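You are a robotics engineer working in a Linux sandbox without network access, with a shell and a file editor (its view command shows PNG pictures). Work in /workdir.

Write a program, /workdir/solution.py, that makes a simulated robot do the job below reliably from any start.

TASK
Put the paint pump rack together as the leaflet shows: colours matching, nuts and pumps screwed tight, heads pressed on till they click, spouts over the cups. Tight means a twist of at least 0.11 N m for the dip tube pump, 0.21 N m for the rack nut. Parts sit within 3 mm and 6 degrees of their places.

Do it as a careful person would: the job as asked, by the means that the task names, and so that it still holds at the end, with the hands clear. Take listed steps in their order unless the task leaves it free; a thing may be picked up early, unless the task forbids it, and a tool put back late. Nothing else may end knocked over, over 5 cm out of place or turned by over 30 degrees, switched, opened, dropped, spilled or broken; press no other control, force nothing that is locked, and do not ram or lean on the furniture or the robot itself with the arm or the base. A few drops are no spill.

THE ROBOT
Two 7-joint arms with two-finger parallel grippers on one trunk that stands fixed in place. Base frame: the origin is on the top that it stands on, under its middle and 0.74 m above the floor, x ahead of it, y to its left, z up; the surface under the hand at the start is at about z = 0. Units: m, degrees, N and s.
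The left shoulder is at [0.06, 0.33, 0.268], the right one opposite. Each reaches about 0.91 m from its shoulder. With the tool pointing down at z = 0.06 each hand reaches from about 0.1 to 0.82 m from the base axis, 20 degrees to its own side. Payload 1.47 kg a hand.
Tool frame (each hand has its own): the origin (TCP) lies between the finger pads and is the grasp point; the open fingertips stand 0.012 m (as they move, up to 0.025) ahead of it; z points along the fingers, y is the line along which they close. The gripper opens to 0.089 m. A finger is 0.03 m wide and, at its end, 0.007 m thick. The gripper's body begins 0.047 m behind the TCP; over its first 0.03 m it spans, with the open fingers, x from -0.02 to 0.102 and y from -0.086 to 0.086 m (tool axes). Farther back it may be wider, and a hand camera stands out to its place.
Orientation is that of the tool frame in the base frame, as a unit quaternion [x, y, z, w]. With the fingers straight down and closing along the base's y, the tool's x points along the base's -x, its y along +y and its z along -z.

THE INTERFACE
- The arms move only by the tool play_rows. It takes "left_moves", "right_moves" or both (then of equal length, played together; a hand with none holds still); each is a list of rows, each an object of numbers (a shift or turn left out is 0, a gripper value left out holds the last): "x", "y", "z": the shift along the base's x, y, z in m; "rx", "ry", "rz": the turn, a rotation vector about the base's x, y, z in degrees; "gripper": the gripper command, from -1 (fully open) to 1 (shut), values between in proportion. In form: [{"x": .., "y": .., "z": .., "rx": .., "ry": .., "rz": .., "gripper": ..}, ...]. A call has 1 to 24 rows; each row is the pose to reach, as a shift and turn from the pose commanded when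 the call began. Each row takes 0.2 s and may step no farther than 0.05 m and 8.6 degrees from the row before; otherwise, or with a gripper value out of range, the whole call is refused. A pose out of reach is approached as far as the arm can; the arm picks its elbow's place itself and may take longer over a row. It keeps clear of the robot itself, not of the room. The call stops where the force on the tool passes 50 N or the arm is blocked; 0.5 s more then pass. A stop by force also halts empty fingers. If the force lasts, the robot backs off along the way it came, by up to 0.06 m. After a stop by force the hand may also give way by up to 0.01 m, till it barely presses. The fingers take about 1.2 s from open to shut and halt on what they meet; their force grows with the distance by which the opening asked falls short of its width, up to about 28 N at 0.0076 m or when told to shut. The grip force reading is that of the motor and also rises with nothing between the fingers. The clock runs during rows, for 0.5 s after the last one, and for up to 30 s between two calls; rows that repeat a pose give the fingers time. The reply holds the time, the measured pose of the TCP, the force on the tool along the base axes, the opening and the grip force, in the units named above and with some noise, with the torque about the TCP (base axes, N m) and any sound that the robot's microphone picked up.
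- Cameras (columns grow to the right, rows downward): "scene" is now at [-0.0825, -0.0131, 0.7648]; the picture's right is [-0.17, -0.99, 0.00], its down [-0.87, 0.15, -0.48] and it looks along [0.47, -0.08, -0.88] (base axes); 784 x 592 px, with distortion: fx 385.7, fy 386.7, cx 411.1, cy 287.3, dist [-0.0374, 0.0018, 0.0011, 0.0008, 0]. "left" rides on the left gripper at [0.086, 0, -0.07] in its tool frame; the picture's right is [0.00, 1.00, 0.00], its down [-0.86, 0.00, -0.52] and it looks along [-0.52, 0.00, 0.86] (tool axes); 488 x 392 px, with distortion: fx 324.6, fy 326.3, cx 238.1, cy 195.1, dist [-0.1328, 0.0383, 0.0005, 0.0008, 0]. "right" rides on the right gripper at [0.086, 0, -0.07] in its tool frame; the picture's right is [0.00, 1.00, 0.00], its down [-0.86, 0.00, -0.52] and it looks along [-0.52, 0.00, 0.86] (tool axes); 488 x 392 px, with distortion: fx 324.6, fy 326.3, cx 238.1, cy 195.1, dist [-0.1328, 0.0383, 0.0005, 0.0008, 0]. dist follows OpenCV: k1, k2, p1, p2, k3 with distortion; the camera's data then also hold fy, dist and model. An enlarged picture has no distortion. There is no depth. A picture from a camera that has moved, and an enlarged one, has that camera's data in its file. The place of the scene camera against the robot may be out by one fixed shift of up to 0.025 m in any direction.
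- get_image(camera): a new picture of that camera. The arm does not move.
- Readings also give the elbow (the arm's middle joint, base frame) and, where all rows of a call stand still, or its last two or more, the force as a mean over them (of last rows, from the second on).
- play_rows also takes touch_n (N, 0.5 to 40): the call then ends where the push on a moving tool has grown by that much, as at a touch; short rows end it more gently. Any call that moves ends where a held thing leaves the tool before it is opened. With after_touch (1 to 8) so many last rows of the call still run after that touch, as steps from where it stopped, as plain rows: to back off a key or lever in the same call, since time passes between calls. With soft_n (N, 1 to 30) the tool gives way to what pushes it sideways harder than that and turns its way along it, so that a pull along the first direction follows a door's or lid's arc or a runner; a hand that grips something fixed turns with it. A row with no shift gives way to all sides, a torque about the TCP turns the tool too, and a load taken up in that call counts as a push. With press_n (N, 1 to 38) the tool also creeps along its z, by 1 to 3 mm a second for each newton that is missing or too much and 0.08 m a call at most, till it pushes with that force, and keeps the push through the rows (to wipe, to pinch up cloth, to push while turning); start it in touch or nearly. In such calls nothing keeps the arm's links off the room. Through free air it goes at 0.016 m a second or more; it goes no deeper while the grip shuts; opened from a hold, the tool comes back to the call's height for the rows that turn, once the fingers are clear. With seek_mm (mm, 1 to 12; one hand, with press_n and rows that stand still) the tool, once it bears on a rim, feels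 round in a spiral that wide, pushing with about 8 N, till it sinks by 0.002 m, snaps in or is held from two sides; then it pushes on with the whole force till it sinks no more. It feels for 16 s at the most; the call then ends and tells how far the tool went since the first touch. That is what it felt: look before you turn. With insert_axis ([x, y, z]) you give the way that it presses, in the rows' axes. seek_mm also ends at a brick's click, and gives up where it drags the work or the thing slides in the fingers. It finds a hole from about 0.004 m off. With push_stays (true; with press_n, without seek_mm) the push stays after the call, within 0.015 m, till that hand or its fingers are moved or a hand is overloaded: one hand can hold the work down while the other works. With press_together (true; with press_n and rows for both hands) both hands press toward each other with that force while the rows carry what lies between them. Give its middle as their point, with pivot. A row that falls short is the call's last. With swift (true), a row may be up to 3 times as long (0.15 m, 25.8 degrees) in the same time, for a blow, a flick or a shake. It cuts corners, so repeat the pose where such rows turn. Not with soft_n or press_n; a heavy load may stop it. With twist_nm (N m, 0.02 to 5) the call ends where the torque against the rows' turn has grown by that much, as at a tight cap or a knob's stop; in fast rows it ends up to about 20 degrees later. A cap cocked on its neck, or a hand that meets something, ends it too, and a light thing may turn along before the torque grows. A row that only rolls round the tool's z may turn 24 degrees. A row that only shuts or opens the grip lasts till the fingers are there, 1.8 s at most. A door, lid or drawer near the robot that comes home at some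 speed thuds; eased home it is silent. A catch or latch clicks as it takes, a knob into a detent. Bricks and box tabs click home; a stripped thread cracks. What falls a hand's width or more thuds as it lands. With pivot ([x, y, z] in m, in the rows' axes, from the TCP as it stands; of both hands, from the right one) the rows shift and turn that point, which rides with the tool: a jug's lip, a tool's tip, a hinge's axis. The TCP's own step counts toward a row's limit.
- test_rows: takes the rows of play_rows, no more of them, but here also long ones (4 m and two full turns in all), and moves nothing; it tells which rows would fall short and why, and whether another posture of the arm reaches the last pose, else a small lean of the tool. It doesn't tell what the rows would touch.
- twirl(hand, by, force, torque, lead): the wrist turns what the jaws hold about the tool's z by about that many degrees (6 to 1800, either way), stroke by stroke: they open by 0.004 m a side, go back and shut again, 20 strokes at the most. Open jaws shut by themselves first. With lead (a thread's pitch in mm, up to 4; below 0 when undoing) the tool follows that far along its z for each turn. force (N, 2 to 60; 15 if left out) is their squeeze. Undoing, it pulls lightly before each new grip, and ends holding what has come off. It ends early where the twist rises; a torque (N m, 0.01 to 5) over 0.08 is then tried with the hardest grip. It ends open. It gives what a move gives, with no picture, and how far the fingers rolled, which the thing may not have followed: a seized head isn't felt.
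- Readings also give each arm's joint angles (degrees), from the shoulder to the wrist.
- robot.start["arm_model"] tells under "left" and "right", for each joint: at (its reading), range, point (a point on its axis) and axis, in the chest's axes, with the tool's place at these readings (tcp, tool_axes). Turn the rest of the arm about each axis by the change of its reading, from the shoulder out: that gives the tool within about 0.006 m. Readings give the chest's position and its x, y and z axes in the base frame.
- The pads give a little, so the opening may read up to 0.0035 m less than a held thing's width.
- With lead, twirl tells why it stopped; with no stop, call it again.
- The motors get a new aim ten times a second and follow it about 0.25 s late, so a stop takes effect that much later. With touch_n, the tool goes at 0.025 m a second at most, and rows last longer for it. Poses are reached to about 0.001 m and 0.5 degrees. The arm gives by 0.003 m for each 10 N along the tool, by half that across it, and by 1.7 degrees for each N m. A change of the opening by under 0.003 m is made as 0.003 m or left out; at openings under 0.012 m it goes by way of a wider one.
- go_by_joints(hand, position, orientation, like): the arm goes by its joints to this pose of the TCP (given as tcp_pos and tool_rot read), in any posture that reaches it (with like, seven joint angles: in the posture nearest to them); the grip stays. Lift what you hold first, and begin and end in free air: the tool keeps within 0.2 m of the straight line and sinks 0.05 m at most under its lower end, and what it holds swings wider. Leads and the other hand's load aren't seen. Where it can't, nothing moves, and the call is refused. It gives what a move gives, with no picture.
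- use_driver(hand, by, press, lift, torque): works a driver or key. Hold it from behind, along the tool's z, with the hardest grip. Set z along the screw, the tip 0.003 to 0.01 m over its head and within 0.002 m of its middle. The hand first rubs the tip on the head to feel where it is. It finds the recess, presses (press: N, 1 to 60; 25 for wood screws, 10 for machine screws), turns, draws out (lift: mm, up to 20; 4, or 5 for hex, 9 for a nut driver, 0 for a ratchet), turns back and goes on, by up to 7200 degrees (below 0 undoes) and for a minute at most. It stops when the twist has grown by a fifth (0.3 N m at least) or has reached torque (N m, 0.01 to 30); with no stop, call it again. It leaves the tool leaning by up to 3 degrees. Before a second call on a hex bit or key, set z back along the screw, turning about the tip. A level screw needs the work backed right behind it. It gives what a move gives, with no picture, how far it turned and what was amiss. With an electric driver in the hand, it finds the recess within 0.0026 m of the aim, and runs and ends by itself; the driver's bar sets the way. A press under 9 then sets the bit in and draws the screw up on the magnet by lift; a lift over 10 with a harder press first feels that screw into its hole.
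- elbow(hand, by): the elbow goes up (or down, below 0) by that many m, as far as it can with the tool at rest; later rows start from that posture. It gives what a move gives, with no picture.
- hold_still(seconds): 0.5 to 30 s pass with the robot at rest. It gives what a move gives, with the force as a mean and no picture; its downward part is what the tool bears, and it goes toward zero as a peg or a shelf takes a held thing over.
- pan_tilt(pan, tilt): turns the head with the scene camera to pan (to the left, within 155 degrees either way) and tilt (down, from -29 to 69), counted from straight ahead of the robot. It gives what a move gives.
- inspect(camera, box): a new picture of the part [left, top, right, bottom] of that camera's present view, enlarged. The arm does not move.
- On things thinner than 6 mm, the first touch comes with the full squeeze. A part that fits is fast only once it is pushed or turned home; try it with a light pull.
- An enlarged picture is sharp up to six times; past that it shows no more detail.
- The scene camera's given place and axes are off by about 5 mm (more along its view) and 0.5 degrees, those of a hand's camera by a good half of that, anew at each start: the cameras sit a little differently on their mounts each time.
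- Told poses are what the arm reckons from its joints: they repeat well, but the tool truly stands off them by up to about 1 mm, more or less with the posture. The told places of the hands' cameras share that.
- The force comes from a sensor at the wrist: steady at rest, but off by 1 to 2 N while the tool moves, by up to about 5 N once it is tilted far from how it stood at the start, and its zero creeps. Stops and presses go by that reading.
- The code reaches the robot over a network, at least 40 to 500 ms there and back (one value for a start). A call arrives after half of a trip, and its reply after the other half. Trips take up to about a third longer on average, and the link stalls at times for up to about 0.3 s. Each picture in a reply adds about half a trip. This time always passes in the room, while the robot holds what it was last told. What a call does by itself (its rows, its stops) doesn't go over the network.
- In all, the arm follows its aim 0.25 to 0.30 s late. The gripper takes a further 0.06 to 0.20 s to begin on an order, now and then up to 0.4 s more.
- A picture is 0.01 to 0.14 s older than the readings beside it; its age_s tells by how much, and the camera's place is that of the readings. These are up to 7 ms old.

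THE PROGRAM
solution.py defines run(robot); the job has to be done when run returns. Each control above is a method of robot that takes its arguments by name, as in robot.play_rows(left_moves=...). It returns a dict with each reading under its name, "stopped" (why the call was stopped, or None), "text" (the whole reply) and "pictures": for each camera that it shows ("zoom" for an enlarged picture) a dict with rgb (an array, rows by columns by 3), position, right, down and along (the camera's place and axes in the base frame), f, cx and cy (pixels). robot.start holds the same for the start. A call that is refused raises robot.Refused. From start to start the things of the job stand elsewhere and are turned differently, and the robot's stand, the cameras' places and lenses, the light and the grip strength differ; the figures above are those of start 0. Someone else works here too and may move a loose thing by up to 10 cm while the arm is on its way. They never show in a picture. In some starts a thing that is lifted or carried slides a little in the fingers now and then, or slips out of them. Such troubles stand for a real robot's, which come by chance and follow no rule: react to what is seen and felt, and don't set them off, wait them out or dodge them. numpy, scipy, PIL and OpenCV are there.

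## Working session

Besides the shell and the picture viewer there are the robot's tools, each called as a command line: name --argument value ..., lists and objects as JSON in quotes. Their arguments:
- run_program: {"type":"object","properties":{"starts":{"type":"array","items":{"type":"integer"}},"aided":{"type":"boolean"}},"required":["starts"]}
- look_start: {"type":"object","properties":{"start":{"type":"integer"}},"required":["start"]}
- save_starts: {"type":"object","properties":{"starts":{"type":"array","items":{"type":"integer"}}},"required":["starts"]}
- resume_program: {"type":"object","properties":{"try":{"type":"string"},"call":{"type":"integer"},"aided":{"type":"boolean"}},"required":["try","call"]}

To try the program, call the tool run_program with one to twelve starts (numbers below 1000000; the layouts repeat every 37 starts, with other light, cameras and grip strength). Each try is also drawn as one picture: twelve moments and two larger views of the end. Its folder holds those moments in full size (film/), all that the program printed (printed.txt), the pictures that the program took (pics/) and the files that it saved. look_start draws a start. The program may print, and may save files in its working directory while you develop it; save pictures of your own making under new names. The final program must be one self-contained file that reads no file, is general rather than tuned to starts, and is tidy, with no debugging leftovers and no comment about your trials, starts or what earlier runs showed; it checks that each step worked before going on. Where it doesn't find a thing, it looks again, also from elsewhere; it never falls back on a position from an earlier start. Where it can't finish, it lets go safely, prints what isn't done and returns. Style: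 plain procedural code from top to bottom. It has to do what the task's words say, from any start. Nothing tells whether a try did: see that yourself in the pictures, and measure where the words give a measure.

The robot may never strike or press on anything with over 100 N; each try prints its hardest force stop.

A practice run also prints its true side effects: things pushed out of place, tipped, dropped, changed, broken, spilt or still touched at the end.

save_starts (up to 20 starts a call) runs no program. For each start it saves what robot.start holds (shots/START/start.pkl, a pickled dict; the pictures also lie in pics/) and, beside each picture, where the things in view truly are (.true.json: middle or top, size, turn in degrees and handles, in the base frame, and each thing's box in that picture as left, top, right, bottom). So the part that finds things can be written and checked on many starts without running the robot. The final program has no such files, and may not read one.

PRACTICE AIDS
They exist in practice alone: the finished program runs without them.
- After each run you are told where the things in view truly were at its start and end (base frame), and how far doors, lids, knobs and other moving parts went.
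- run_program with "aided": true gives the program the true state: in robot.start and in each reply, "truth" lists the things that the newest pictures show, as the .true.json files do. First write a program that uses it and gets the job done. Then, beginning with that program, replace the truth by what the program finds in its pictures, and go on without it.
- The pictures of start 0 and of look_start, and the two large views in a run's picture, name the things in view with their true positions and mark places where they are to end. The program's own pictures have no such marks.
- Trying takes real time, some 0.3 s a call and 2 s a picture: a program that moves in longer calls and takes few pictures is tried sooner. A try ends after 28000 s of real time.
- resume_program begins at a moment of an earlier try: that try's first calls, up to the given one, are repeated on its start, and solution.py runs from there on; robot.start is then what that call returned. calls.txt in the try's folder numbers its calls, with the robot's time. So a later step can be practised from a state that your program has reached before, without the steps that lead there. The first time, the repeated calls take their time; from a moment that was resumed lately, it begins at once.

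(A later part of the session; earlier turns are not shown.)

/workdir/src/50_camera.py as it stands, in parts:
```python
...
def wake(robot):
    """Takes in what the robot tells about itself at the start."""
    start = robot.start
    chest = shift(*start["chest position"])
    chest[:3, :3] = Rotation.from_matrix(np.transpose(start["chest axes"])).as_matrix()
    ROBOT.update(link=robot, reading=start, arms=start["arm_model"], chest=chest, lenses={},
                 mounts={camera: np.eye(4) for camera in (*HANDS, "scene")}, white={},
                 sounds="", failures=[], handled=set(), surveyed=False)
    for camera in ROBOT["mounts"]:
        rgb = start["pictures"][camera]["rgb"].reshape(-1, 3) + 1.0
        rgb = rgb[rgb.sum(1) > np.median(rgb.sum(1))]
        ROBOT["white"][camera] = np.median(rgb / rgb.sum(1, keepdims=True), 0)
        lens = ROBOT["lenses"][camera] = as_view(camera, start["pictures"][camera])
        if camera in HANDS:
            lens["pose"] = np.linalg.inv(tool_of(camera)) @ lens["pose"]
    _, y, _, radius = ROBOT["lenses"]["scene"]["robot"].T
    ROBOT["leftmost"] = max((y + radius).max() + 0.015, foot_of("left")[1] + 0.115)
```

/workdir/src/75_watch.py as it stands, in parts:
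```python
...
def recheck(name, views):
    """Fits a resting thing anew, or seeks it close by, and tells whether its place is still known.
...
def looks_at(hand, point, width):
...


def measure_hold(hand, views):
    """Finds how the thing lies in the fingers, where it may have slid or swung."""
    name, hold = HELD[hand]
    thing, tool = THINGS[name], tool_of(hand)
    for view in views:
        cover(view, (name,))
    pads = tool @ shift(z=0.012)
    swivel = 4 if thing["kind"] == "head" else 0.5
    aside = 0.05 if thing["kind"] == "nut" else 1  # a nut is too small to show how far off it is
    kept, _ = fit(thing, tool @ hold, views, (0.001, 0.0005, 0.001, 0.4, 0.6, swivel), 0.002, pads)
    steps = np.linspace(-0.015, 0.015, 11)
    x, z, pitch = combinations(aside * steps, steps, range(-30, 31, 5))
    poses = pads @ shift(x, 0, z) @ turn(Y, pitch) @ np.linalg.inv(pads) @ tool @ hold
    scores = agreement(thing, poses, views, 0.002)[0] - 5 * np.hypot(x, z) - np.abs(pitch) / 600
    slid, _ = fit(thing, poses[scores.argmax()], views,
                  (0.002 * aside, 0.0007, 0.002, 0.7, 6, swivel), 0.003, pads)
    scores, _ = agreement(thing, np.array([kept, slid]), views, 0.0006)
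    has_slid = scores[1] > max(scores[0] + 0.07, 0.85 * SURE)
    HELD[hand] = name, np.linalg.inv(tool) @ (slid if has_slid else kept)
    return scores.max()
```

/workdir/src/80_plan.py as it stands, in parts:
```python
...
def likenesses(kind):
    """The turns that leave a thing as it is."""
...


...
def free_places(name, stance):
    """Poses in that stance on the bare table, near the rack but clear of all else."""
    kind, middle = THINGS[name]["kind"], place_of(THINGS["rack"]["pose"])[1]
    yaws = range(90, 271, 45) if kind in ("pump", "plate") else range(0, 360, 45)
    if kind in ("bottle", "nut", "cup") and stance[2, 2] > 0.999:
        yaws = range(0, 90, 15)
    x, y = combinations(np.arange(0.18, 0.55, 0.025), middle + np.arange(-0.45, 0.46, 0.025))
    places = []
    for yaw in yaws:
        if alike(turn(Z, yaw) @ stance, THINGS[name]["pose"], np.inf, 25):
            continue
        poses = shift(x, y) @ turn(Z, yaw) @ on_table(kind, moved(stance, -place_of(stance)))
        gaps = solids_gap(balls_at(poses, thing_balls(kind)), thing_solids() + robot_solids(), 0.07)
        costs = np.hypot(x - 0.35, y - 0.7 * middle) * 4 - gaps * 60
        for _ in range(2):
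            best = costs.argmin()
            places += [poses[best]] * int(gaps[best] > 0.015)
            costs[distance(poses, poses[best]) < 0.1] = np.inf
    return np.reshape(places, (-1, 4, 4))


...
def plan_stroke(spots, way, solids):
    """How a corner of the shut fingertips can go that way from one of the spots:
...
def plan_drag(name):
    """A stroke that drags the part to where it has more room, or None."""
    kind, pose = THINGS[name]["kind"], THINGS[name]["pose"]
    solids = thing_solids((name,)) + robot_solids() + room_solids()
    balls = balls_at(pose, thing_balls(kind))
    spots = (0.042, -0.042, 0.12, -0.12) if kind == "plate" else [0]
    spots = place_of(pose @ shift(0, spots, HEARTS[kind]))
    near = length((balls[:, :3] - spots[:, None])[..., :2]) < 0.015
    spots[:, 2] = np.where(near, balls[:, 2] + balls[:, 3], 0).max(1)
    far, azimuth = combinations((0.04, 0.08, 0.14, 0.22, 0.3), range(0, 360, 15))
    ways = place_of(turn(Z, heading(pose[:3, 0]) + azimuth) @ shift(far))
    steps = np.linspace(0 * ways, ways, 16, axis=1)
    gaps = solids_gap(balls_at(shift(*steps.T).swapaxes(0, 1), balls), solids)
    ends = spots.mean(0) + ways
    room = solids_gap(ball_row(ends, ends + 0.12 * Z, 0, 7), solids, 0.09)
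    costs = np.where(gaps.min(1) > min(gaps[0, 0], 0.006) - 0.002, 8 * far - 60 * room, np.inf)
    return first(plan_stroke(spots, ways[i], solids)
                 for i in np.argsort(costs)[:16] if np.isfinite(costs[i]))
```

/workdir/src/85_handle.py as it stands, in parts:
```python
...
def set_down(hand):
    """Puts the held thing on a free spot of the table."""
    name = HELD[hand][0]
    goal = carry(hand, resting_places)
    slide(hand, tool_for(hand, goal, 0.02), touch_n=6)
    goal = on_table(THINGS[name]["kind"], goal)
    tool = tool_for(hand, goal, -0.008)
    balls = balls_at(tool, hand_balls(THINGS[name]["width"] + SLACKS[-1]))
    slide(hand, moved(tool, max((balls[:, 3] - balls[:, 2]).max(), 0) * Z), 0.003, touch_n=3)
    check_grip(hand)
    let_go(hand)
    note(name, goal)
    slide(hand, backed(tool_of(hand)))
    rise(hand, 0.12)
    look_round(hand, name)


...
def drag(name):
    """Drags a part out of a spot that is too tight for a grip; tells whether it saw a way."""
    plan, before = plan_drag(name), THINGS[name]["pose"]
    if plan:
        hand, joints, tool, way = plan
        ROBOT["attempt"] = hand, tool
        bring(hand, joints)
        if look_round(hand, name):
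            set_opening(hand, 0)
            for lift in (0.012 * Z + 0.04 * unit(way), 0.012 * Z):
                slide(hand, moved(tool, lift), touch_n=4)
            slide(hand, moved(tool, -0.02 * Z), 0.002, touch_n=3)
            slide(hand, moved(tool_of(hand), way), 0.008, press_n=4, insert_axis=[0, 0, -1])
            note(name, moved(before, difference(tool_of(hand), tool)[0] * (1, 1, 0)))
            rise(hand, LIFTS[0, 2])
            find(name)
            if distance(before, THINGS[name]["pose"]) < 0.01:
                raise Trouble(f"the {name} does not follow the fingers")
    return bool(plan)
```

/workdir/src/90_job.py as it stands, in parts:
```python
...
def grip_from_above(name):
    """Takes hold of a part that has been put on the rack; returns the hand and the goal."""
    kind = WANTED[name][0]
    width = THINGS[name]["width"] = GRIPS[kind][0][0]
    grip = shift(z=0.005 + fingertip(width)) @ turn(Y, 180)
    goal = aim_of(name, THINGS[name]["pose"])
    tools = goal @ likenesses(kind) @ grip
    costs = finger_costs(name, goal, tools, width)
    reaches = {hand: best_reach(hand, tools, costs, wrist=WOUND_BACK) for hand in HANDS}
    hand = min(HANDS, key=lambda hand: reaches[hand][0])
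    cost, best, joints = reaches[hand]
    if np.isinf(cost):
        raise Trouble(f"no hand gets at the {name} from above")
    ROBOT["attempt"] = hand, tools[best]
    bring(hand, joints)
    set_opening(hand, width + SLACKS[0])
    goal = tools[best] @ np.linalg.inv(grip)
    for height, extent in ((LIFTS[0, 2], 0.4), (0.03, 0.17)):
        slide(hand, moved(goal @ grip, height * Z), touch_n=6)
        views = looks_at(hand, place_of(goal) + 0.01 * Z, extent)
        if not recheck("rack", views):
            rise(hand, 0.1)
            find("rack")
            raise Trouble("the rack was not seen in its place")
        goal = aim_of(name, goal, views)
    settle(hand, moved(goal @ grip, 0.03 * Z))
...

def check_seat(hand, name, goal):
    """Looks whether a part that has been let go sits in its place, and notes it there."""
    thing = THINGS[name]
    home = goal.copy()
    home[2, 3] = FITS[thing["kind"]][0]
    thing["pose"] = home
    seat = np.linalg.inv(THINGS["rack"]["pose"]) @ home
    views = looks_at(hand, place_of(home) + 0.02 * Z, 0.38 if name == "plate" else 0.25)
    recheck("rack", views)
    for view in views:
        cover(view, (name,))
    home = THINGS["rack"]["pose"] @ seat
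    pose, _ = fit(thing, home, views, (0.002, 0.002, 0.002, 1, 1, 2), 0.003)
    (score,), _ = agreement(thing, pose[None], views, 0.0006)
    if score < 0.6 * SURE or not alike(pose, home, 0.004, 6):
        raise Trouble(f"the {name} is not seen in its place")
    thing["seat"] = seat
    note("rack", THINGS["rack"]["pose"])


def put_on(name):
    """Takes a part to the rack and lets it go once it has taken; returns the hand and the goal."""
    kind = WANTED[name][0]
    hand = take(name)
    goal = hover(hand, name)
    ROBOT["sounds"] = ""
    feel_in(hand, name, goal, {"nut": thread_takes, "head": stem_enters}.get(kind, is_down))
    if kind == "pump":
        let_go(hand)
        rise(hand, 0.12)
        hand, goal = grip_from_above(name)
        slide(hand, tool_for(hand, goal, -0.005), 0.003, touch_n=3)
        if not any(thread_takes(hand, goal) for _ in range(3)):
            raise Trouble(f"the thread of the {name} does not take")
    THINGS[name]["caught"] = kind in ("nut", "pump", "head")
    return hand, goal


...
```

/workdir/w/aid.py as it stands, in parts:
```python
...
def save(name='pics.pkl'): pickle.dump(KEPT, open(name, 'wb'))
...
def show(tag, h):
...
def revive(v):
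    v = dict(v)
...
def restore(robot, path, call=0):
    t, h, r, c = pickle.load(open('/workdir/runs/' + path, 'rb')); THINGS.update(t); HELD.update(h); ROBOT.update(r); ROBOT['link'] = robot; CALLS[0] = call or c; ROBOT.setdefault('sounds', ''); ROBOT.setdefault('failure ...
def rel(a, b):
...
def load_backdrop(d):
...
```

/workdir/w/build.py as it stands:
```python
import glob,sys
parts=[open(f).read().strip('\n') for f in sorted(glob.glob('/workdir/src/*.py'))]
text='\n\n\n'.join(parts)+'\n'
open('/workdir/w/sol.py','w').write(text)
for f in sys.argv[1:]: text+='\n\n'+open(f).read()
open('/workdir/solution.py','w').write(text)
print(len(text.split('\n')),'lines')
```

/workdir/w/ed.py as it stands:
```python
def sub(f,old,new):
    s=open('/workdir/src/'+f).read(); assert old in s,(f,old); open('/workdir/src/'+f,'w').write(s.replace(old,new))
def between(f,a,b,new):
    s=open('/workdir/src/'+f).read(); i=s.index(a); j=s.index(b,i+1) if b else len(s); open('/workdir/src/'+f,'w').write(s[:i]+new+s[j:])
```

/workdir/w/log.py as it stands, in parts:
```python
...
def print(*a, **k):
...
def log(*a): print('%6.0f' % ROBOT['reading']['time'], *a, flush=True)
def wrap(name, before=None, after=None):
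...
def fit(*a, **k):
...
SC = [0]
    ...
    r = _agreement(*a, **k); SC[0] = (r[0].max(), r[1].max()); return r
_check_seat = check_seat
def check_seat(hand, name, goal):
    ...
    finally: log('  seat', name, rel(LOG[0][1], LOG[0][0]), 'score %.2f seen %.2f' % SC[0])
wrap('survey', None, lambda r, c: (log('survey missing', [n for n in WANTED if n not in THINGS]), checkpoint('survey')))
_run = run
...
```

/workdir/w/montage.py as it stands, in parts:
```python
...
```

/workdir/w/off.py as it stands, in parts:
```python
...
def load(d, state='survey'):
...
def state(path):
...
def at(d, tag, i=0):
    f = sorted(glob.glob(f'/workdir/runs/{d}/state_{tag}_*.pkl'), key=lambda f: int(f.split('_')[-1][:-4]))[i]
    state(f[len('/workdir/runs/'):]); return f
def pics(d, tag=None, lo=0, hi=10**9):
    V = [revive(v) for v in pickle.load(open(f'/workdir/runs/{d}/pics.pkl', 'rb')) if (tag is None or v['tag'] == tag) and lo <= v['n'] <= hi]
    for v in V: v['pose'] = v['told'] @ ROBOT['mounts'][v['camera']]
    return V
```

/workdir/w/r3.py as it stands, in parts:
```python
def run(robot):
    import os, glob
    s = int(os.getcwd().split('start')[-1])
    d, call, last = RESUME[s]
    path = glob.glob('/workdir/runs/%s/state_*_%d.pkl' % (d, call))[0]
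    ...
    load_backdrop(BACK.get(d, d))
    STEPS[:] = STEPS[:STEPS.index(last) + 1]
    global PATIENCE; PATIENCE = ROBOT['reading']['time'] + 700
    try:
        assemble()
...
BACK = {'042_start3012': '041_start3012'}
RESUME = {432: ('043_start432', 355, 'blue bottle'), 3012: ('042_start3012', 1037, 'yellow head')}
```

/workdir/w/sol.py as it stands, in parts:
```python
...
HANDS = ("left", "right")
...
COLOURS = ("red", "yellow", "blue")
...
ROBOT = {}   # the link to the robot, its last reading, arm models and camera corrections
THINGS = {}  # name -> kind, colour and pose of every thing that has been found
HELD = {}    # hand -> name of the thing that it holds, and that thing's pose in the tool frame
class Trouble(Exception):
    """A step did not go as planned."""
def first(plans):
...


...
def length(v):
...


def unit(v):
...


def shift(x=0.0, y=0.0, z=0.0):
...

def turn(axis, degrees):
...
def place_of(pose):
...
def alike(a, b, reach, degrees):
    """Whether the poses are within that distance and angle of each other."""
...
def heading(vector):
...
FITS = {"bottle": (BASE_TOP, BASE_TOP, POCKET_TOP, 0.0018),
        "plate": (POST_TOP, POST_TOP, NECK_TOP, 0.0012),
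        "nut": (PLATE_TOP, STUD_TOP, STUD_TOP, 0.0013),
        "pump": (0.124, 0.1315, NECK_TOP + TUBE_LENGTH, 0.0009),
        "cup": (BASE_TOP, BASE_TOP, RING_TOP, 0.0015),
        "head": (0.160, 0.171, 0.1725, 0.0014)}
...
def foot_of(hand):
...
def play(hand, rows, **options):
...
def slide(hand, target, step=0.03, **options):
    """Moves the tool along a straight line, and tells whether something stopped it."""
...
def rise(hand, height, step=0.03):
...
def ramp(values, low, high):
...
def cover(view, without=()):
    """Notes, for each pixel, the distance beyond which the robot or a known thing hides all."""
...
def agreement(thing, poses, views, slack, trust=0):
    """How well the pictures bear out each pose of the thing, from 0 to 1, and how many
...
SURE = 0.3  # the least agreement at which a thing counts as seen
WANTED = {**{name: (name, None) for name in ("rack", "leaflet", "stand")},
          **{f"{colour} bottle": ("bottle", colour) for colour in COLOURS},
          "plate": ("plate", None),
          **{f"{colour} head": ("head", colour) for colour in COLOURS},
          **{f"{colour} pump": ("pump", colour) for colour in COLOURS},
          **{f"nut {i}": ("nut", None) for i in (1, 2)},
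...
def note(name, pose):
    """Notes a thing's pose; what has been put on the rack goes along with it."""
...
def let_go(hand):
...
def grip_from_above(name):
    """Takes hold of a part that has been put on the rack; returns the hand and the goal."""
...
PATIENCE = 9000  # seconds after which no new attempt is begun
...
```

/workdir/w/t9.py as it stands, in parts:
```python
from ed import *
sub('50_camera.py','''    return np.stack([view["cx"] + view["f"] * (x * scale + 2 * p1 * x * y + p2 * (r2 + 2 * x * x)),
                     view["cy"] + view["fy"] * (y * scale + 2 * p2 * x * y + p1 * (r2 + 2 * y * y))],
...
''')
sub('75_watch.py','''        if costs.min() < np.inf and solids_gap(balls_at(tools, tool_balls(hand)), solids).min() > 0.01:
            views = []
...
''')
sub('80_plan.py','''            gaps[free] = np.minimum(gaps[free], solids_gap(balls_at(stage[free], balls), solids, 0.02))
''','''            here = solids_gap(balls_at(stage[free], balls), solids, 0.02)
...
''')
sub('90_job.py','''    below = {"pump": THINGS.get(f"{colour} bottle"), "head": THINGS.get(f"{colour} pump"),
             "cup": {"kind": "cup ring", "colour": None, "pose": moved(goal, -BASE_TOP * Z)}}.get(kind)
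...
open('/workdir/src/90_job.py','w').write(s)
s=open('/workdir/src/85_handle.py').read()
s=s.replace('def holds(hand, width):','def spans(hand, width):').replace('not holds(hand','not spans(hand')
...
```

View /workdir/w/m.png

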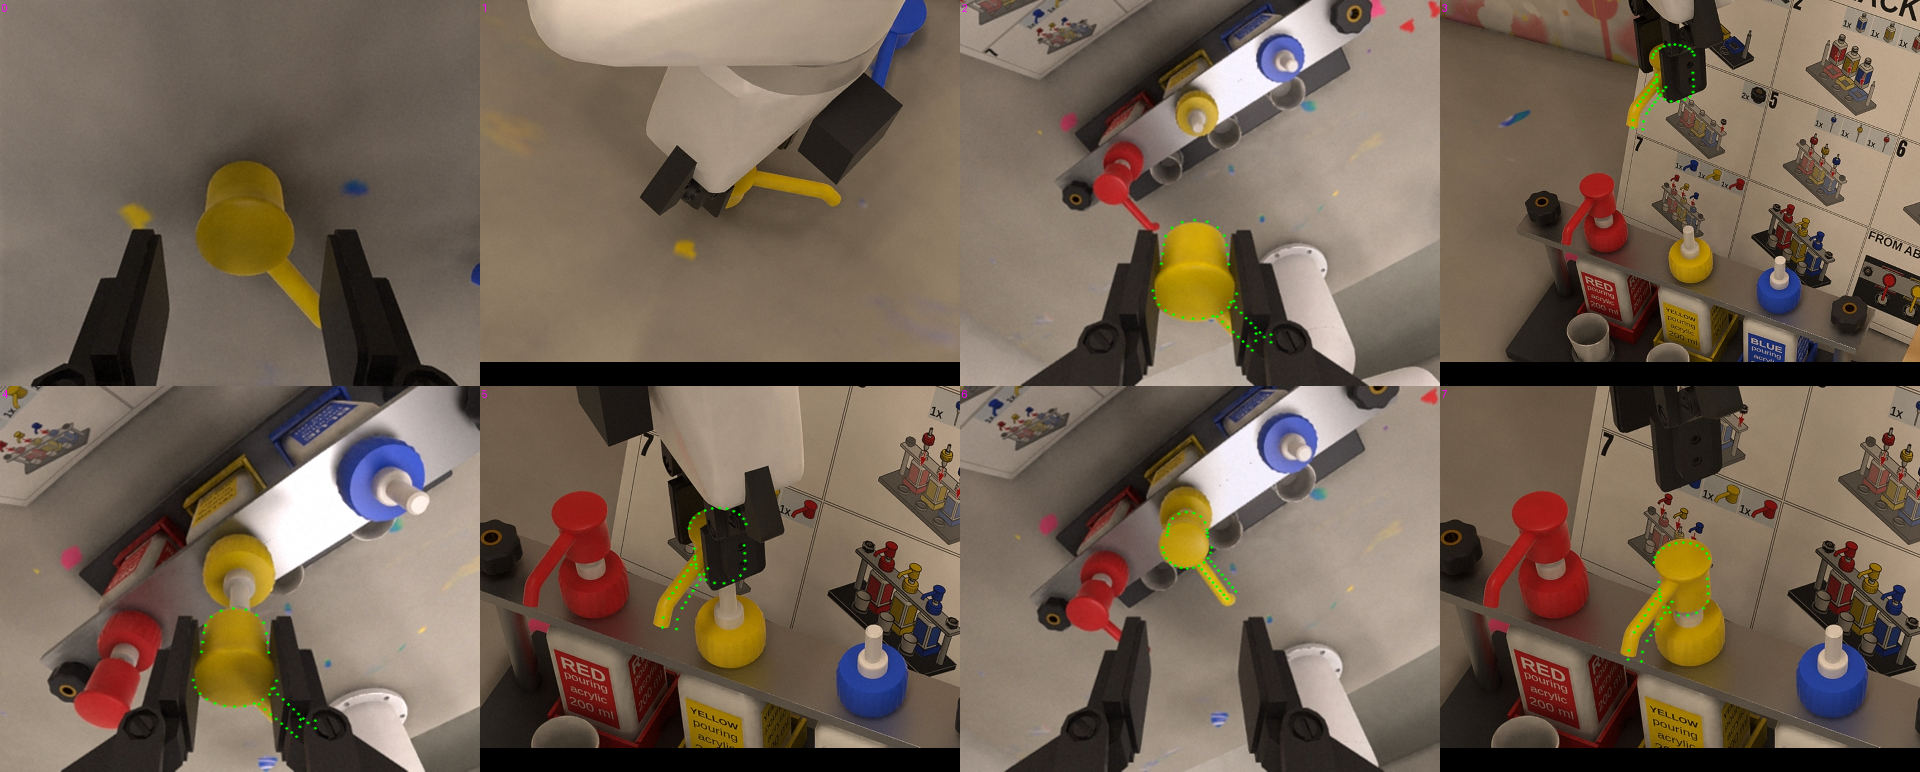

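```bash
cd /workdir/w; cat > r4.py <<'EOF'
def run(robot):
    restore(robot, '048_start530/state_blue_head_816.pkl'); ROBOT['reading'] = robot.start; ROBOT['failures'] = []
    load_backdrop('048_start530')
    name = 'yellow head'
    hand, goal = grip_from_above(name)
    show('gripped', hand)
    for k in range(5):
        r = play(hand, [{'rz': 1.0}]*3); show('turn', hand)
    let_go(hand); rise(hand, 0.1)
    check_seat(hand, name, goal)
    save()
EOF
python3 build.py aid.py log.py r4.py
```

```text
2503 lines
```

resume_program --try "048_start530" --call 816

```text
start 530: the program ran to its end; ended at 1601 s after 22 calls; force stops 0; side effects: none; picture: runs/049_start530/film.png
truly, at the start (base frame, m): pump rack base middle [0.397, 0.266, 0.066], turned -93.0 degrees; drip cup middle [0.38, 0.634, 0.02], turned -173.0 degrees; square bottle middle [0.525, 0.62, 0.061], turned 109.0 degrees; drip cup middle [0.416, 0.725, 0.02], turned 123.0 degrees; square bottle middle [0.411, 0.523, 0.061], turned 32.0 degrees; drip cup middle [0.19, 0.211, 0.02], turned 77.0 degrees; neck plate middle [0.264, 0.25, 0.004], turned -90.0 degrees; dip tube pump middle [0.494, -0.142, 0.019], turned -58.0 degrees; pump head middle [0.266, -0.212, 0.014], turned -60.0 degrees; dip tube pump middle [0.342, 0.073, 0.019], turned -168.0 degrees; pump head middle [0.218, -0.026, 0.014], turned 9.0 degrees; dip tube pump middle [0.151, -0.067, 0.015], turned -108.0 degrees; pump head middle [0.314, -0.065, 0.014], turned -90.0 degrees; rack nut middle [0.266, 0.632, 0.01], turned 105.0 degrees; rack nut middle [0.185, 0.136, 0.01], turned -63.0 degrees; drying stand middle [0.413, -0.05, 0.054], turned -93.0 degrees
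truly, at the end (base frame, m): pump rack base middle [0.397, 0.266, 0.066], turned -93.0 degrees; square bottle middle [0.427, 0.35, 0.078], turned 177.0 degrees; drip cup middle [0.363, 0.268, 0.037], turned 123.0 degrees; square bottle middle [0.421, 0.265, 0.078], turned 88.0 degrees; drip cup middle [0.358, 0.183, 0.037], turned -106.0 degrees; square bottle middle [0.416, 0.18, 0.078], turned -2.0 degrees; drip cup middle [0.369, 0.353, 0.037], turned 12.0 degrees; neck plate middle [0.422, 0.266, 0.118], turned 86.0 degrees; dip tube pump middle [0.427, 0.35, 0.102], turned -104.0 degrees; pump head middle [0.404, 0.352, 0.174], turned -93.0 degrees; dip tube pump middle [0.421, 0.265, 0.102], turned -45.0 degrees; pump head middle [0.398, 0.266, 0.174], turned -93.0 degrees; dip tube pump middle [0.416, 0.18, 0.102], turned 153.0 degrees; pump head middle [0.314, -0.065, 0.014], turned -90.0 degrees; rack nut middle [0.43, 0.415, 0.132], turned 175.0 degrees; rack nut middle [0.412, 0.115, 0.132], turned -167.0 degrees
gripped t 1592.6 p [0.4199, 0.2662, 0.2013] F [0.4, 0.2, 1.8] T [-0.02, 0.06, -0.01] w 0.0295 g 27.9 | 
turn t 1593.9 p [0.4201, 0.266, 0.2013] F [-0.2, -0.2, 3.9] T [-0.03, 0.07, -0.06] w 0.0295 g 27.7 | 
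turn t 1595.1 p [0.4201, 0.2658, 0.2014] F [-0.4, 0.0, 4.0] T [-0.06, 0.08, -0.06] w 0.0295 g 28.0 | 
turn t 1596.3 p [0.4199, 0.2665, 0.2015] F [-0.3, -0.2, 3.8] T [-0.09, 0.04, -0.06] w 0.0295 g 27.6 | 
turn t 1597.5 p [0.4199, 0.2664, 0.2015] F [-0.4, -0.1, 3.8] T [-0.05, 0.04, -0.07] w 0.0295 g 28.6 | 
turn t 1598.7 p [0.4199, 0.2662, 0.2015] F [-0.4, 0.2, 4.0] T [-0.07, 0.03, -0.07] w 0.0295 g 27.7 |
```

```bash
cd /workdir/w; cat > t10.py <<'EOF'
from ed import *
# spout search in the hold
sub('75_watch.py','''    pads = tool @ shift(z=0.012)
    swivel = 4 if thing["kind"] == "head" else 0.5
''','''    pads, swivel = tool @ shift(z=0.012), 0.5
    if thing["kind"] == "head":
        swivels = np.linspace(-12, 12, 25)
        scores, _ = agreement(thing, tool @ hold @ turn(Z, swivels), views, 0.0008)
        hold, swivel = hold @ turn(Z, swivels[np.argmax(scores - np.abs(swivels) / 500)]), 2
''')
EOF
python3 t10.py; python3 build.py; cat > q6.py <<'EOF'
from off import *
import re
src=open('/workdir/w/src_bak9/75_watch.py').read(); i=src.index('def measure_hold'); exec(src[i:].replace('def measure_hold','def old_hold'))
for d in sorted(glob.glob('/workdir/runs/04[38]_start*')):
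    d=d.split('/')[-1]
    if not glob.glob(f'/workdir/runs/{d}/state_blue_head_*'): continue
    ALL=pickle.load(open(f'/workdir/runs/{d}/pics.pkl','rb'))
    for c in COLOURS:
        name=c+' head'; at(d,c+'_head',-1)
        V=[revive(v) for v in ALL if v['tag']==name and any(n==name for n,_ in v['held'].values())][-4:]
        for v in V: v['pose']=v['told']@ROBOT['mounts'][v['camera']]
        hand=list(V[0]['held'])[0]; out=[]
        g=globals()
        for f in (old_hold,measure_hold):
            HELD[hand]=V[0]['held'][hand]; h0=HELD[hand][1]; o=[]
            for pair in (V[:2],V[2:]):
                tool_of=lambda h: pair[0]['tools'][h]
                s=f(hand,pair); o.append((round(float(s),2),rel(HELD[hand][1],h0)[1][2]))
            out.append(o)
        print(d[-3:],c,out,'<<<' if abs(out[0][1][1]-out[1][1][1])>0.7 else '')
EOF
timeout 550 python3 q6.py
```

```text
2330 lines
414 red [[(0.71, 0.2), (0.65, -0.1)], [(0.02, -5.5), (0.23, 1.2)]] <<<
414 yellow [[(0.68, 0.7), (0.7, 0.6)], [(-0.0, 0.2), (0.0, -2.4)]] <<<
414 blue [[(0.63, -0.2), (0.69, -0.6)], [(-0.01, -0.7), (-0.02, 2.4)]] <<<
420 red [[(0.56, -0.8), (0.45, -1.5)], [(0.1, -9.2), (0.04, -11.0)]] <<<
420 yellow [[(0.73, -0.1), (0.7, 0.2)], [(0.0, 0.0), (0.0, 0.0)]] 
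420 blue [[(0.69, 0.2), (0.7, -0.2)], [(-0.0, -3.4), (0.0, -3.0)]] <<<
421 red [[(0.68, -0.1), (0.68, -0.3)], [(0.02, 8.3), (0.17, 16.7)]] <<<
421 yellow [[(0.71, 0.0), (0.72, -0.3)], [(0.0, 0.0), (0.0, 0.0)]] 
421 blue [[(0.56, 0.2), (0.71, 0.1)], [(0.0, 0.0), (0.0, 0.0)]] 
424 red [[(0.6, -1.7), (0.6, -1.9)], [(-0.01, 3.6), (0.02, 4.4)]] <<<
424 yellow [[(0.65, -0.2), (0.65, -0.5)], [(-0.0, -1.6), (0.12, -1.6)]] <<<
424 blue [[(0.67, -0.1), (0.73, -0.0)], [(0.0, 0.0), (0.0, 0.0)]] 
425 red [[(0.68, 2.3), (0.72, 2.6)], [(0.0, 0.0), (0.0, 0.0)]] <<<
425 yellow [[(0.68, -0.5), (0.75, -0.4)], [(0.01, -0.4), (0.03, -0.2)]] 
425 blue [[(0.74, -2.5), (0.76, -2.4)], [(0.0, -0.0), (0.0, -0.0)]] <<<
426 red [[(0.74, 0.2), (0.72, 0.2)], [(0.0, 0.0), (0.0, 0.0)]] 
426 yellow [[(0.72, 0.5), (0.76, 0.8)], [(0.0, 0.0), (0.0, 0.0)]] <<<
426 blue [[(0.71, -0.0), (0.76, -0.2)], [(0.0, -0.0), (0.0, -0.0)]] 
429 red [[(0.63, -0.6), (0.73, 0.0)], [(0.0, -0.0), (0.0, -0.0)]] 
429 yellow [[(0.74, 0.2), (0.75, 0.1)], [(-0.0, 0.9), (0.0, 1.0)]] <<<
429 blue [[(0.72, -0.5), (0.69, -0.7)], [(0.0, 3.2), (0.0, 3.4)]] <<<
430 red [[(0.75, 0.0), (0.69, -0.1)], [(0.0, -0.0), (0.0, -0.0)]] 
430 yellow [[(0.76, -0.1), (0.75, -0.2)], [(-0.0, 0.1), (0.0, 0.1)]] 
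430 blue [[(0.64, 0.1), (0.66, 0.0)], [(0.01, 1.1), (0.0, 0.8)]] <<<
434 red [[(0.81, 0.9), (0.79, 1.7)], [(-0.02, -0.4), (-0.01, -0.6)]] <<<
434 yellow [[(0.71, 1.0), (0.71, 0.8)], [(0.0, -0.0), (0.0, -0.0)]] <<<
434 blue [[(0.7, -0.2), (0.71, -0.2)], [(0.0, -0.0), (0.0, -0.0)]] 
530 red [[(0.66, -3.2), (0.58, -3.1)], [(0.0, 0.0), (0.0, 0.0)]] <<<
530 yellow [[(0.62, 1.9), (0.62, 1.4)], [(0.0, 0.0), (0.0, -0.0)]] <<<
530 blue [[(0.69, -0.6), (0.77, -0.6)], [(0.0, 0.2), (0.0, 0.3)]] <<<
533 red [[(0.68, 0.1), (0.7, -0.0)], [(0.0, 0.0), (0.0, 0.0)]] 
533 yellow [[(0.77, -0.0), (0.73, -0.1)], [(0.01, 2.2), (0.0, 2.7)]] <<<
533 blue [[(0.67, 0.7), (0.6, 1.1)], [(0.0, -1.3), (0.0, -2.8)]] <<<
539 red [[(0.62, -0.9), (0.6, -0.9)], [(-0.01, -0.1), (0.02, -0.1)]] <<<
539 yellow [[(0.61, 0.1), (0.67, 0.3)], [(0.0, -1.8), (0.03, -2.1)]] <<<
539 blue [[(0.73, 2.2), (0.71, 2.0)], [(0.01, -1.6), (-0.01, -3.1)]] <<<
542 red [[(0.71, 0.4), (0.72, 0.5)], [(0.0, 0.0), (0.0, 0.0)]] 
542 yellow [[(0.66, 0.3), (0.72, 0.3)], [(-0.0, 0.3), (0.0, 0.1)]] 
542 blue [[(0.7, -0.6), (0.71, -0.7)], [(-0.0, 0.0), (0.0, 0.0)]] 
548 red [[(0.7, -0.7), (0.7, -0.6)], [(0.0, 0.0), (0.0, 0.0)]] 
548 yellow [[(0.76, -0.4), (0.72, -0.3)], [(-0.0, 0.0), (0.01, 0.0)]] 
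548 blue [[(0.73, -0.4), (0.75, -0.5)], [(0.0, 0.0), (0.0, 0.0)]] 
549 red [[(0.71, -0.2), (0.7, -0.4)], [(0.0, 0.0), (0.0, 0.0)]] 
549 yellow [[(0.82, -0.3), (0.76, -0.2)], [(-0.01, -0.0), (0.01, 0.0)]] 
549 blue [[(0.71, -1.4), (0.7, -1.2)], [(0.01, 1.7), (0.0, 1.7)]] <<<
552 red [[(0.79, 0.6), (0.8, 1.0)], [(0.0, 0.0), (0.0, -0.0)]] <<<
552 yellow [[(0.8, 2.8), (0.77, 2.1)], [(0.02, 0.1), (0.0, 0.1)]] <<<
552 blue [[(0.65, -0.6), (0.71, -0.5)], [(0.0, 1.5), (0.0, 1.6)]] <<<
553 red [[(0.7, 0.5), (0.72, 0.3)], [(0.01, -1.5), (0.02, -6.1)]] <<<
553 yellow [[(0.7, 1.3), (0.77, 0.9)], [(0.01, -0.1), (0.03, -4.1)]] <<<
553 blue [[(0.57, -0.0), (0.61, -0.3)], [(0.0, -0.0), (0.0, -0.0)]] 
554 red [[(0.74, 0.2), (0.79, 0.1)], [(0.0, -0.0), (0.0, -0.0)]] 
554 yellow [[(0.75, -0.4), (0.75, -0.4)], [(0.0, 0.0), (0.0, 0.0)]] 
554 blue [[(0.67, 1.4), (0.63, 1.7)], [(0.02, 4.1), (0.03, 4.2)]] <<<
```

```bash
cd /workdir/w; sed -i 's/                tool_of=lambda h: pair\[0\]\[.tools.\]\[h\]/                tool_of=sys.modules["off"].tool_of=lambda h: pair[0]["tools"][h]/' q6.py; timeout 570 python3 q6.py | grep -E "<<<|^530"
```

```text
420 red [[(0.56, -0.8), (0.45, -1.5)], [(0.62, -0.5), (0.45, -0.4)]] <<<
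530 red [[(0.66, -3.2), (0.58, -3.1)], [(0.66, -3.3), (0.58, -3.1)]] 
530 yellow [[(0.62, 1.9), (0.62, 1.4)], [(0.63, 1.8), (0.61, -2.2)]] <<<
530 blue [[(0.69, -0.6), (0.77, -0.6)], [(0.68, -0.6), (0.78, -0.7)]] 
539 blue [[(0.73, 2.2), (0.71, 2.0)], [(0.69, 2.9), (0.71, 2.7)]] <<<
```

```bash
cd /workdir/w; cat > t11.py <<'EOF'
from ed import *
sub('75_watch.py','''    pads, swivel = tool @ shift(z=0.012), 0.5
    if thing["kind"] == "head":
        swivels = np.linspace(-12, 12, 25)
        scores, _ = agreement(thing, tool @ hold @ turn(Z, swivels), views, 0.0008)
        hold, swivel = hold @ turn(Z, swivels[np.argmax(scores - np.abs(swivels) / 500)]), 2
''','''    hold = hold @ spout_turn(thing, tool @ hold, views)
    pads = tool @ shift(z=0.012)
    swivel = 2 if thing["kind"] == "head" else 0.5
''')
sub('75_watch.py','''def measure_hold(''','''def spout_turn(thing, pose, views):
    """The turn about its axis that brings a head's spout to where the pictures show it."""
    if thing["kind"] != "head":
        return np.eye(4)
    angles = np.arange(-15, 16)
    scores, _ = agreement(thing, pose @ turn(Z, angles), views, 0.0008)
    return turn(Z, angles[np.argmax(scores - np.abs(angles) / 500)])


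def measure_hold(''')
between('90_job.py','def check_seat','def put_on','''def swivel_head(name, degrees):
    """Turns a head on its stem, and tells with which hand."""
    hand, _ = grip_from_above(name)
    slide(hand, tool_of(hand) @ turn(Z, -degrees))
    let_go(hand)
    rise(hand, 0.1)
    return hand


def offset_from(seat, hand, name):
    """Looks at a part that has been let go, and returns its pose as seen from its seat."""
    thing = THINGS[name]
    home = thing["pose"] = THINGS["rack"]["pose"] @ seat
    views = looks_at(hand, place_of(home) + 0.02 * Z, 0.38 if name == "plate" else 0.25)
    recheck("rack", views)
    for view in views:
        cover(view, (name,))
    home = THINGS["rack"]["pose"] @ seat
    pose = home @ spout_turn(thing, home, views)
    pose, _ = fit(thing, pose, views, (0.002, 0.002, 0.002, 1, 1, 2), 0.003)
    (score,), _ = agreement(thing, pose[None], views, 0.0006)
    if score < 0.6 * SURE:
        raise Trouble(f"the {name} is not seen in its place")
    return np.linalg.inv(home) @ pose


def check_seat(hand, name, goal):
    """Makes sure that a part sits in its place, a head with its spout straight, and notes it."""
    kind = WANTED[name][0]
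    seat = np.linalg.inv(THINGS["rack"]["pose"]) @ goal
    seat[2, 3] = FITS[kind][0]
    offset = offset_from(seat, hand, name)
    for _ in range(2):
        askew = heading(offset[:3, 0])
        if kind == "head" and abs(askew) > 2.5:
            offset = offset_from(seat, swivel_head(name, -askew), name)
    if not alike(offset, np.eye(4), 0.004, 6):
        raise Trouble(f"the {name} does not sit right")
    THINGS[name]["seat"] = seat
    note("rack", THINGS["rack"]["pose"])


''')
sub('90_job.py','''    tools = goal @ likenesses(kind) @ grip
''','''    tools = goal @ turn(Z, np.arange(0, 360, 180 if kind == "head" else 15)) @ grip
''')
sub('90_job.py','''    goal = tools[best] @ np.linalg.inv(grip)
''','''    grip = np.linalg.inv(goal) @ tools[best]
''')
# rake
sub('80_plan.py','''    """A stroke that drags the part to where it has more room, or None."""''','''    """A stroke that drags the part to where it has more room, or None.
    A part that would roll away under the fingertips is hooked from behind."""''')
sub('80_plan.py','''    return first(plan_stroke(spots, ways[i], solids)
                 for i''','''    hook = 0.014 * (kind in ("pump", "cup", "nut") and abs(pose[2, 2]) < 0.8)
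    return first(plan_stroke(spots - hook * (unit(ways[i]) + 0.6 * Z), ways[i], solids)
                 for i''')
sub('85_handle.py','''            for lift in (0.012 * Z + 0.04 * unit(way), 0.012 * Z):''','''            for lift in (0.018 * Z + 0.04 * unit(way), 0.018 * Z):''')
# set-down spots
sub('80_plan.py','''    """Poses in that stance on the bare table, near the rack but clear of all else."""''','''    """Poses in that stance on the bare table, near the rack but clear of all else. They suit
    both arms if that can be, and are not where the part has been set down before."""''')
sub('80_plan.py','''    places = []
    for yaw in yaws:''','''    spots, places = place_of(shift(x, y)), []
    dislike = 4 * np.hypot(x - 0.35, y - 0.7 * middle)
    for hand in HANDS:
        reach = length(spots - foot_of(hand))
        dislike += 4 * ramp(reach, 0.28, 0.24) + ramp(reach, 0.66, 0.72)
    for part, earlier in ROBOT["stays"]:
        dislike += 2 * (part == name) * (length((spots - earlier)[:, :2]) < 0.08)
    for yaw in yaws:''')
sub('80_plan.py','''        costs = np.hypot(x - 0.35, y - 0.7 * middle) * 4 - gaps * 60
''','''        costs = dislike - 60 * gaps
''')
sub('85_handle.py','''    note(name, goal)
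    slide(hand, backed''','''    note(name, goal)
    ROBOT["stays"].append((name, place_of(goal)))
    slide(hand, backed''')
sub('50_camera.py','sounds="", failures=[], handled=set(), surveyed=False)','sounds="", failures=[], stays=[], handled=set(), surveyed=False)')
s=open('aid.py').read().replace("ROBOT.setdefault('sounds', '');","ROBOT.setdefault('sounds', ''); ROBOT.setdefault('stays', []);"); open('aid.py','w').write(s)
s=open('off.py').read().replace("    state(f[len('/workdir/runs/'):]); return f","    state(f[len('/workdir/runs/'):]); ROBOT.setdefault('stays',[]); return f"); open('off.py','w').write(s)
s=open('log.py').read()
i=s.index('_check_seat = check_seat'); j=s.index("wrap('survey'")
s=s[:i]+'''_offset_from = offset_from
def offset_from(seat, hand, name):
    r = np.eye(4)
    try: r = _offset_from(seat, hand, name); return r
    finally: log('  seat', name, rel(r, np.eye(4)), 'score %.2f seen %.2f' % SC[0])
'''+s[j:]
open('log.py','w').write(s)
EOF
python3 t11.py; python3 build.py; sed -n '/^def grip_from_above/,/^def tighten/p' ../src/90_job.py
```

```text
2369 lines
def grip_from_above(name):
    """Takes hold of a part that has been put on the rack; returns the hand and the goal."""
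    kind = WANTED[name][0]
    width = THINGS[name]["width"] = GRIPS[kind][0][0]
    grip = shift(z=0.005 + fingertip(width)) @ turn(Y, 180)
    goal = aim_of(name, THINGS[name]["pose"])
    tools = goal @ turn(Z, np.arange(0, 360, 180 if kind == "head" else 15)) @ grip
    costs = finger_costs(name, goal, tools, width)
    reaches = {hand: best_reach(hand, tools, costs, wrist=WOUND_BACK) for hand in HANDS}
    hand = min(HANDS, key=lambda hand: reaches[hand][0])
    cost, best, joints = reaches[hand]
    if np.isinf(cost):
        raise Trouble(f"no hand gets at the {name} from above")
    ROBOT["attempt"] = hand, tools[best]
    bring(hand, joints)
    set_opening(hand, width + SLACKS[0])
    grip = np.linalg.inv(goal) @ tools[best]
    for height, extent in ((LIFTS[0, 2], 0.4), (0.03, 0.17)):
        slide(hand, moved(goal @ grip, height * Z), touch_n=6)
        views = looks_at(hand, place_of(goal) + 0.01 * Z, extent)
        if not recheck("rack", views):
            rise(hand, 0.1)
            find("rack")
            raise Trouble("the rack was not seen in its place")
        goal = aim_of(name, goal, views)
    settle(hand, moved(goal @ grip, 0.03 * Z))
    if slide(hand, goal @ grip, touch_n=5):
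        raise Trouble(f"the fingers do not get round the {name}")
    set_opening(hand, width - 0.012)
    HELD[hand] = name, np.linalg.inv(grip)
    check_grip(hand)
    return hand, goal


def tighten(hand, name):
```

```bash
cd /workdir/w; ls ../runs/048_start539/ | grep nut_2; python3 - <<'EOF'
s=open('r3.py').read()
s=s[:s.index('RESUME = {')]+"RESUME = {546: ('048_start546', 420, 'yellow pump'), 530: ('048_start530', 816, 'yellow head'), 539: ('048_start539', N539, 'nut 2')}\n"
s=s.replace("    global PATIENCE","    THINGS[last].pop('seat', None)\n    global PATIENCE")
import glob
n=min(int(f.split('_')[-1][:-4]) for f in glob.glob('/workdir/runs/048_start539/state_nut_2_*'))
open('r3.py','w').write(s.replace('N539',str(n))); print(n)
EOF
python3 build.py aid.py log.py r3.py
```

```text
state_nut_2_1346.pkl
state_nut_2_1551.pkl
state_nut_2_1664.pkl
state_nut_2_266.pkl
state_nut_2_621.pkl
state_nut_2_988.pkl
266
2552 lines
```

resume_program --try "048_start546" --call 420

```text
start 546: the program ran to its end; ended at 1530 s after 282 calls; force stops 0; side effects: none; picture: runs/050_start546/film.png
truly, at the start (base frame, m): pump rack base middle [0.376, 0.115, 0.066], turned -94.0 degrees; square bottle middle [0.538, 0.492, 0.061], turned 120.0 degrees; drip cup middle [0.074, 0.158, 0.02], turned -148.0 degrees; square bottle middle [0.413, 0.371, 0.061], turned -18.0 degrees; drip cup middle [0.419, 0.626, 0.02], turned -96.0 degrees; square bottle middle [0.3, 0.548, 0.061], turned -159.0 degrees; drip cup middle [0.224, 0.374, 0.02], turned 41.0 degrees; neck plate middle [0.239, 0.147, 0.004], turned -94.0 degrees; dip tube pump middle [0.383, -0.348, 0.019], turned 161.0 degrees; pump head middle [0.282, -0.282, 0.014], turned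 102.0 degrees; dip tube pump middle [0.349, -0.105, 0.015], turned -47.0 degrees; pump head middle [0.607, -0.187, 0.014], turned 43.0 degrees; dip tube pump middle [0.251, -0.07, 0.015], turned 65.0 degrees; pump head middle [0.197, -0.188, 0.014], turned 31.0 degrees; rack nut middle [0.312, 0.341, 0.01], turned -85.0 degrees; rack nut middle [0.565, -0.088, 0.01], turned 156.0 degrees
truly, at the end (base frame, m): pump rack base middle [0.374, 0.115, 0.066], turned -93.0 degrees; square bottle middle [0.403, 0.199, 0.078], turned -1.0 degrees; drip cup middle [0.074, 0.158, 0.02], turned -148.0 degrees; square bottle middle [0.398, 0.114, 0.078], turned -92.0 degrees; drip cup middle [0.419, 0.626, 0.02], turned -96.0 degrees; square bottle middle [0.394, 0.029, 0.078], turned 87.0 degrees; drip cup middle [0.224, 0.374, 0.02], turned 41.0 degrees; neck plate middle [0.399, 0.114, 0.118], turned -93.0 degrees; dip tube pump middle [0.403, 0.199, 0.102], turned -10.0 degrees; pump head middle [0.282, -0.282, 0.014], turned 102.0 degrees; dip tube pump middle [0.398, 0.114, 0.102], turned 167.0 degrees; pump head middle [0.607, -0.187, 0.014], turned 43.0 degrees; dip tube pump middle [0.206, 0.071, 0.019], turned 179.0 degrees; pump head middle [0.197, -0.188, 0.014], turned 31.0 degrees; rack nut middle [0.406, 0.264, 0.132], turned 34.0 degrees; rack nut middle [0.39, -0.036, 0.132], turned -54.0 degrees
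yellow pump: the tube of the yellow pump does not go in
missing []
```

resume_program --try "048_start530" --call 816

```text
start 530: the program ran to its end; ended at 1619 s after 37 calls; force stops 0; side effects: none; picture: runs/051_start530/film.png
truly, at the start (base frame, m): pump rack base middle [0.397, 0.266, 0.066], turned -93.0 degrees; drip cup middle [0.38, 0.634, 0.02], turned -173.0 degrees; square bottle middle [0.525, 0.62, 0.061], turned 109.0 degrees; drip cup middle [0.416, 0.725, 0.02], turned 123.0 degrees; square bottle middle [0.411, 0.523, 0.061], turned 32.0 degrees; drip cup middle [0.19, 0.211, 0.02], turned 77.0 degrees; neck plate middle [0.264, 0.25, 0.004], turned -90.0 degrees; dip tube pump middle [0.494, -0.142, 0.019], turned -58.0 degrees; pump head middle [0.266, -0.212, 0.014], turned -60.0 degrees; dip tube pump middle [0.342, 0.073, 0.019], turned -168.0 degrees; pump head middle [0.218, -0.026, 0.014], turned 9.0 degrees; dip tube pump middle [0.151, -0.067, 0.015], turned -108.0 degrees; pump head middle [0.314, -0.065, 0.014], turned -90.0 degrees; rack nut middle [0.266, 0.632, 0.01], turned 105.0 degrees; rack nut middle [0.185, 0.136, 0.01], turned -63.0 degrees; drying stand middle [0.413, -0.05, 0.054], turned -93.0 degrees
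truly, at the end (base frame, m): pump rack base middle [0.397, 0.266, 0.066], turned -93.0 degrees; square bottle middle [0.427, 0.35, 0.078], turned 177.0 degrees; drip cup middle [0.363, 0.268, 0.037], turned 123.0 degrees; square bottle middle [0.421, 0.265, 0.078], turned 88.0 degrees; drip cup middle [0.358, 0.183, 0.037], turned -106.0 degrees; square bottle middle [0.416, 0.18, 0.078], turned -2.0 degrees; drip cup middle [0.369, 0.353, 0.037], turned 12.0 degrees; neck plate middle [0.422, 0.266, 0.118], turned 86.0 degrees; dip tube pump middle [0.427, 0.35, 0.102], turned -104.0 degrees; pump head middle [0.404, 0.352, 0.174], turned -93.0 degrees; dip tube pump middle [0.421, 0.265, 0.102], turned -45.0 degrees; pump head middle [0.398, 0.266, 0.174], turned -93.0 degrees; dip tube pump middle [0.416, 0.18, 0.102], turned 153.0 degrees; pump head middle [0.314, -0.065, 0.014], turned -90.0 degrees; rack nut middle [0.43, 0.415, 0.132], turned 175.0 degrees; rack nut middle [0.412, 0.115, 0.132], turned -167.0 degrees
missing []
```

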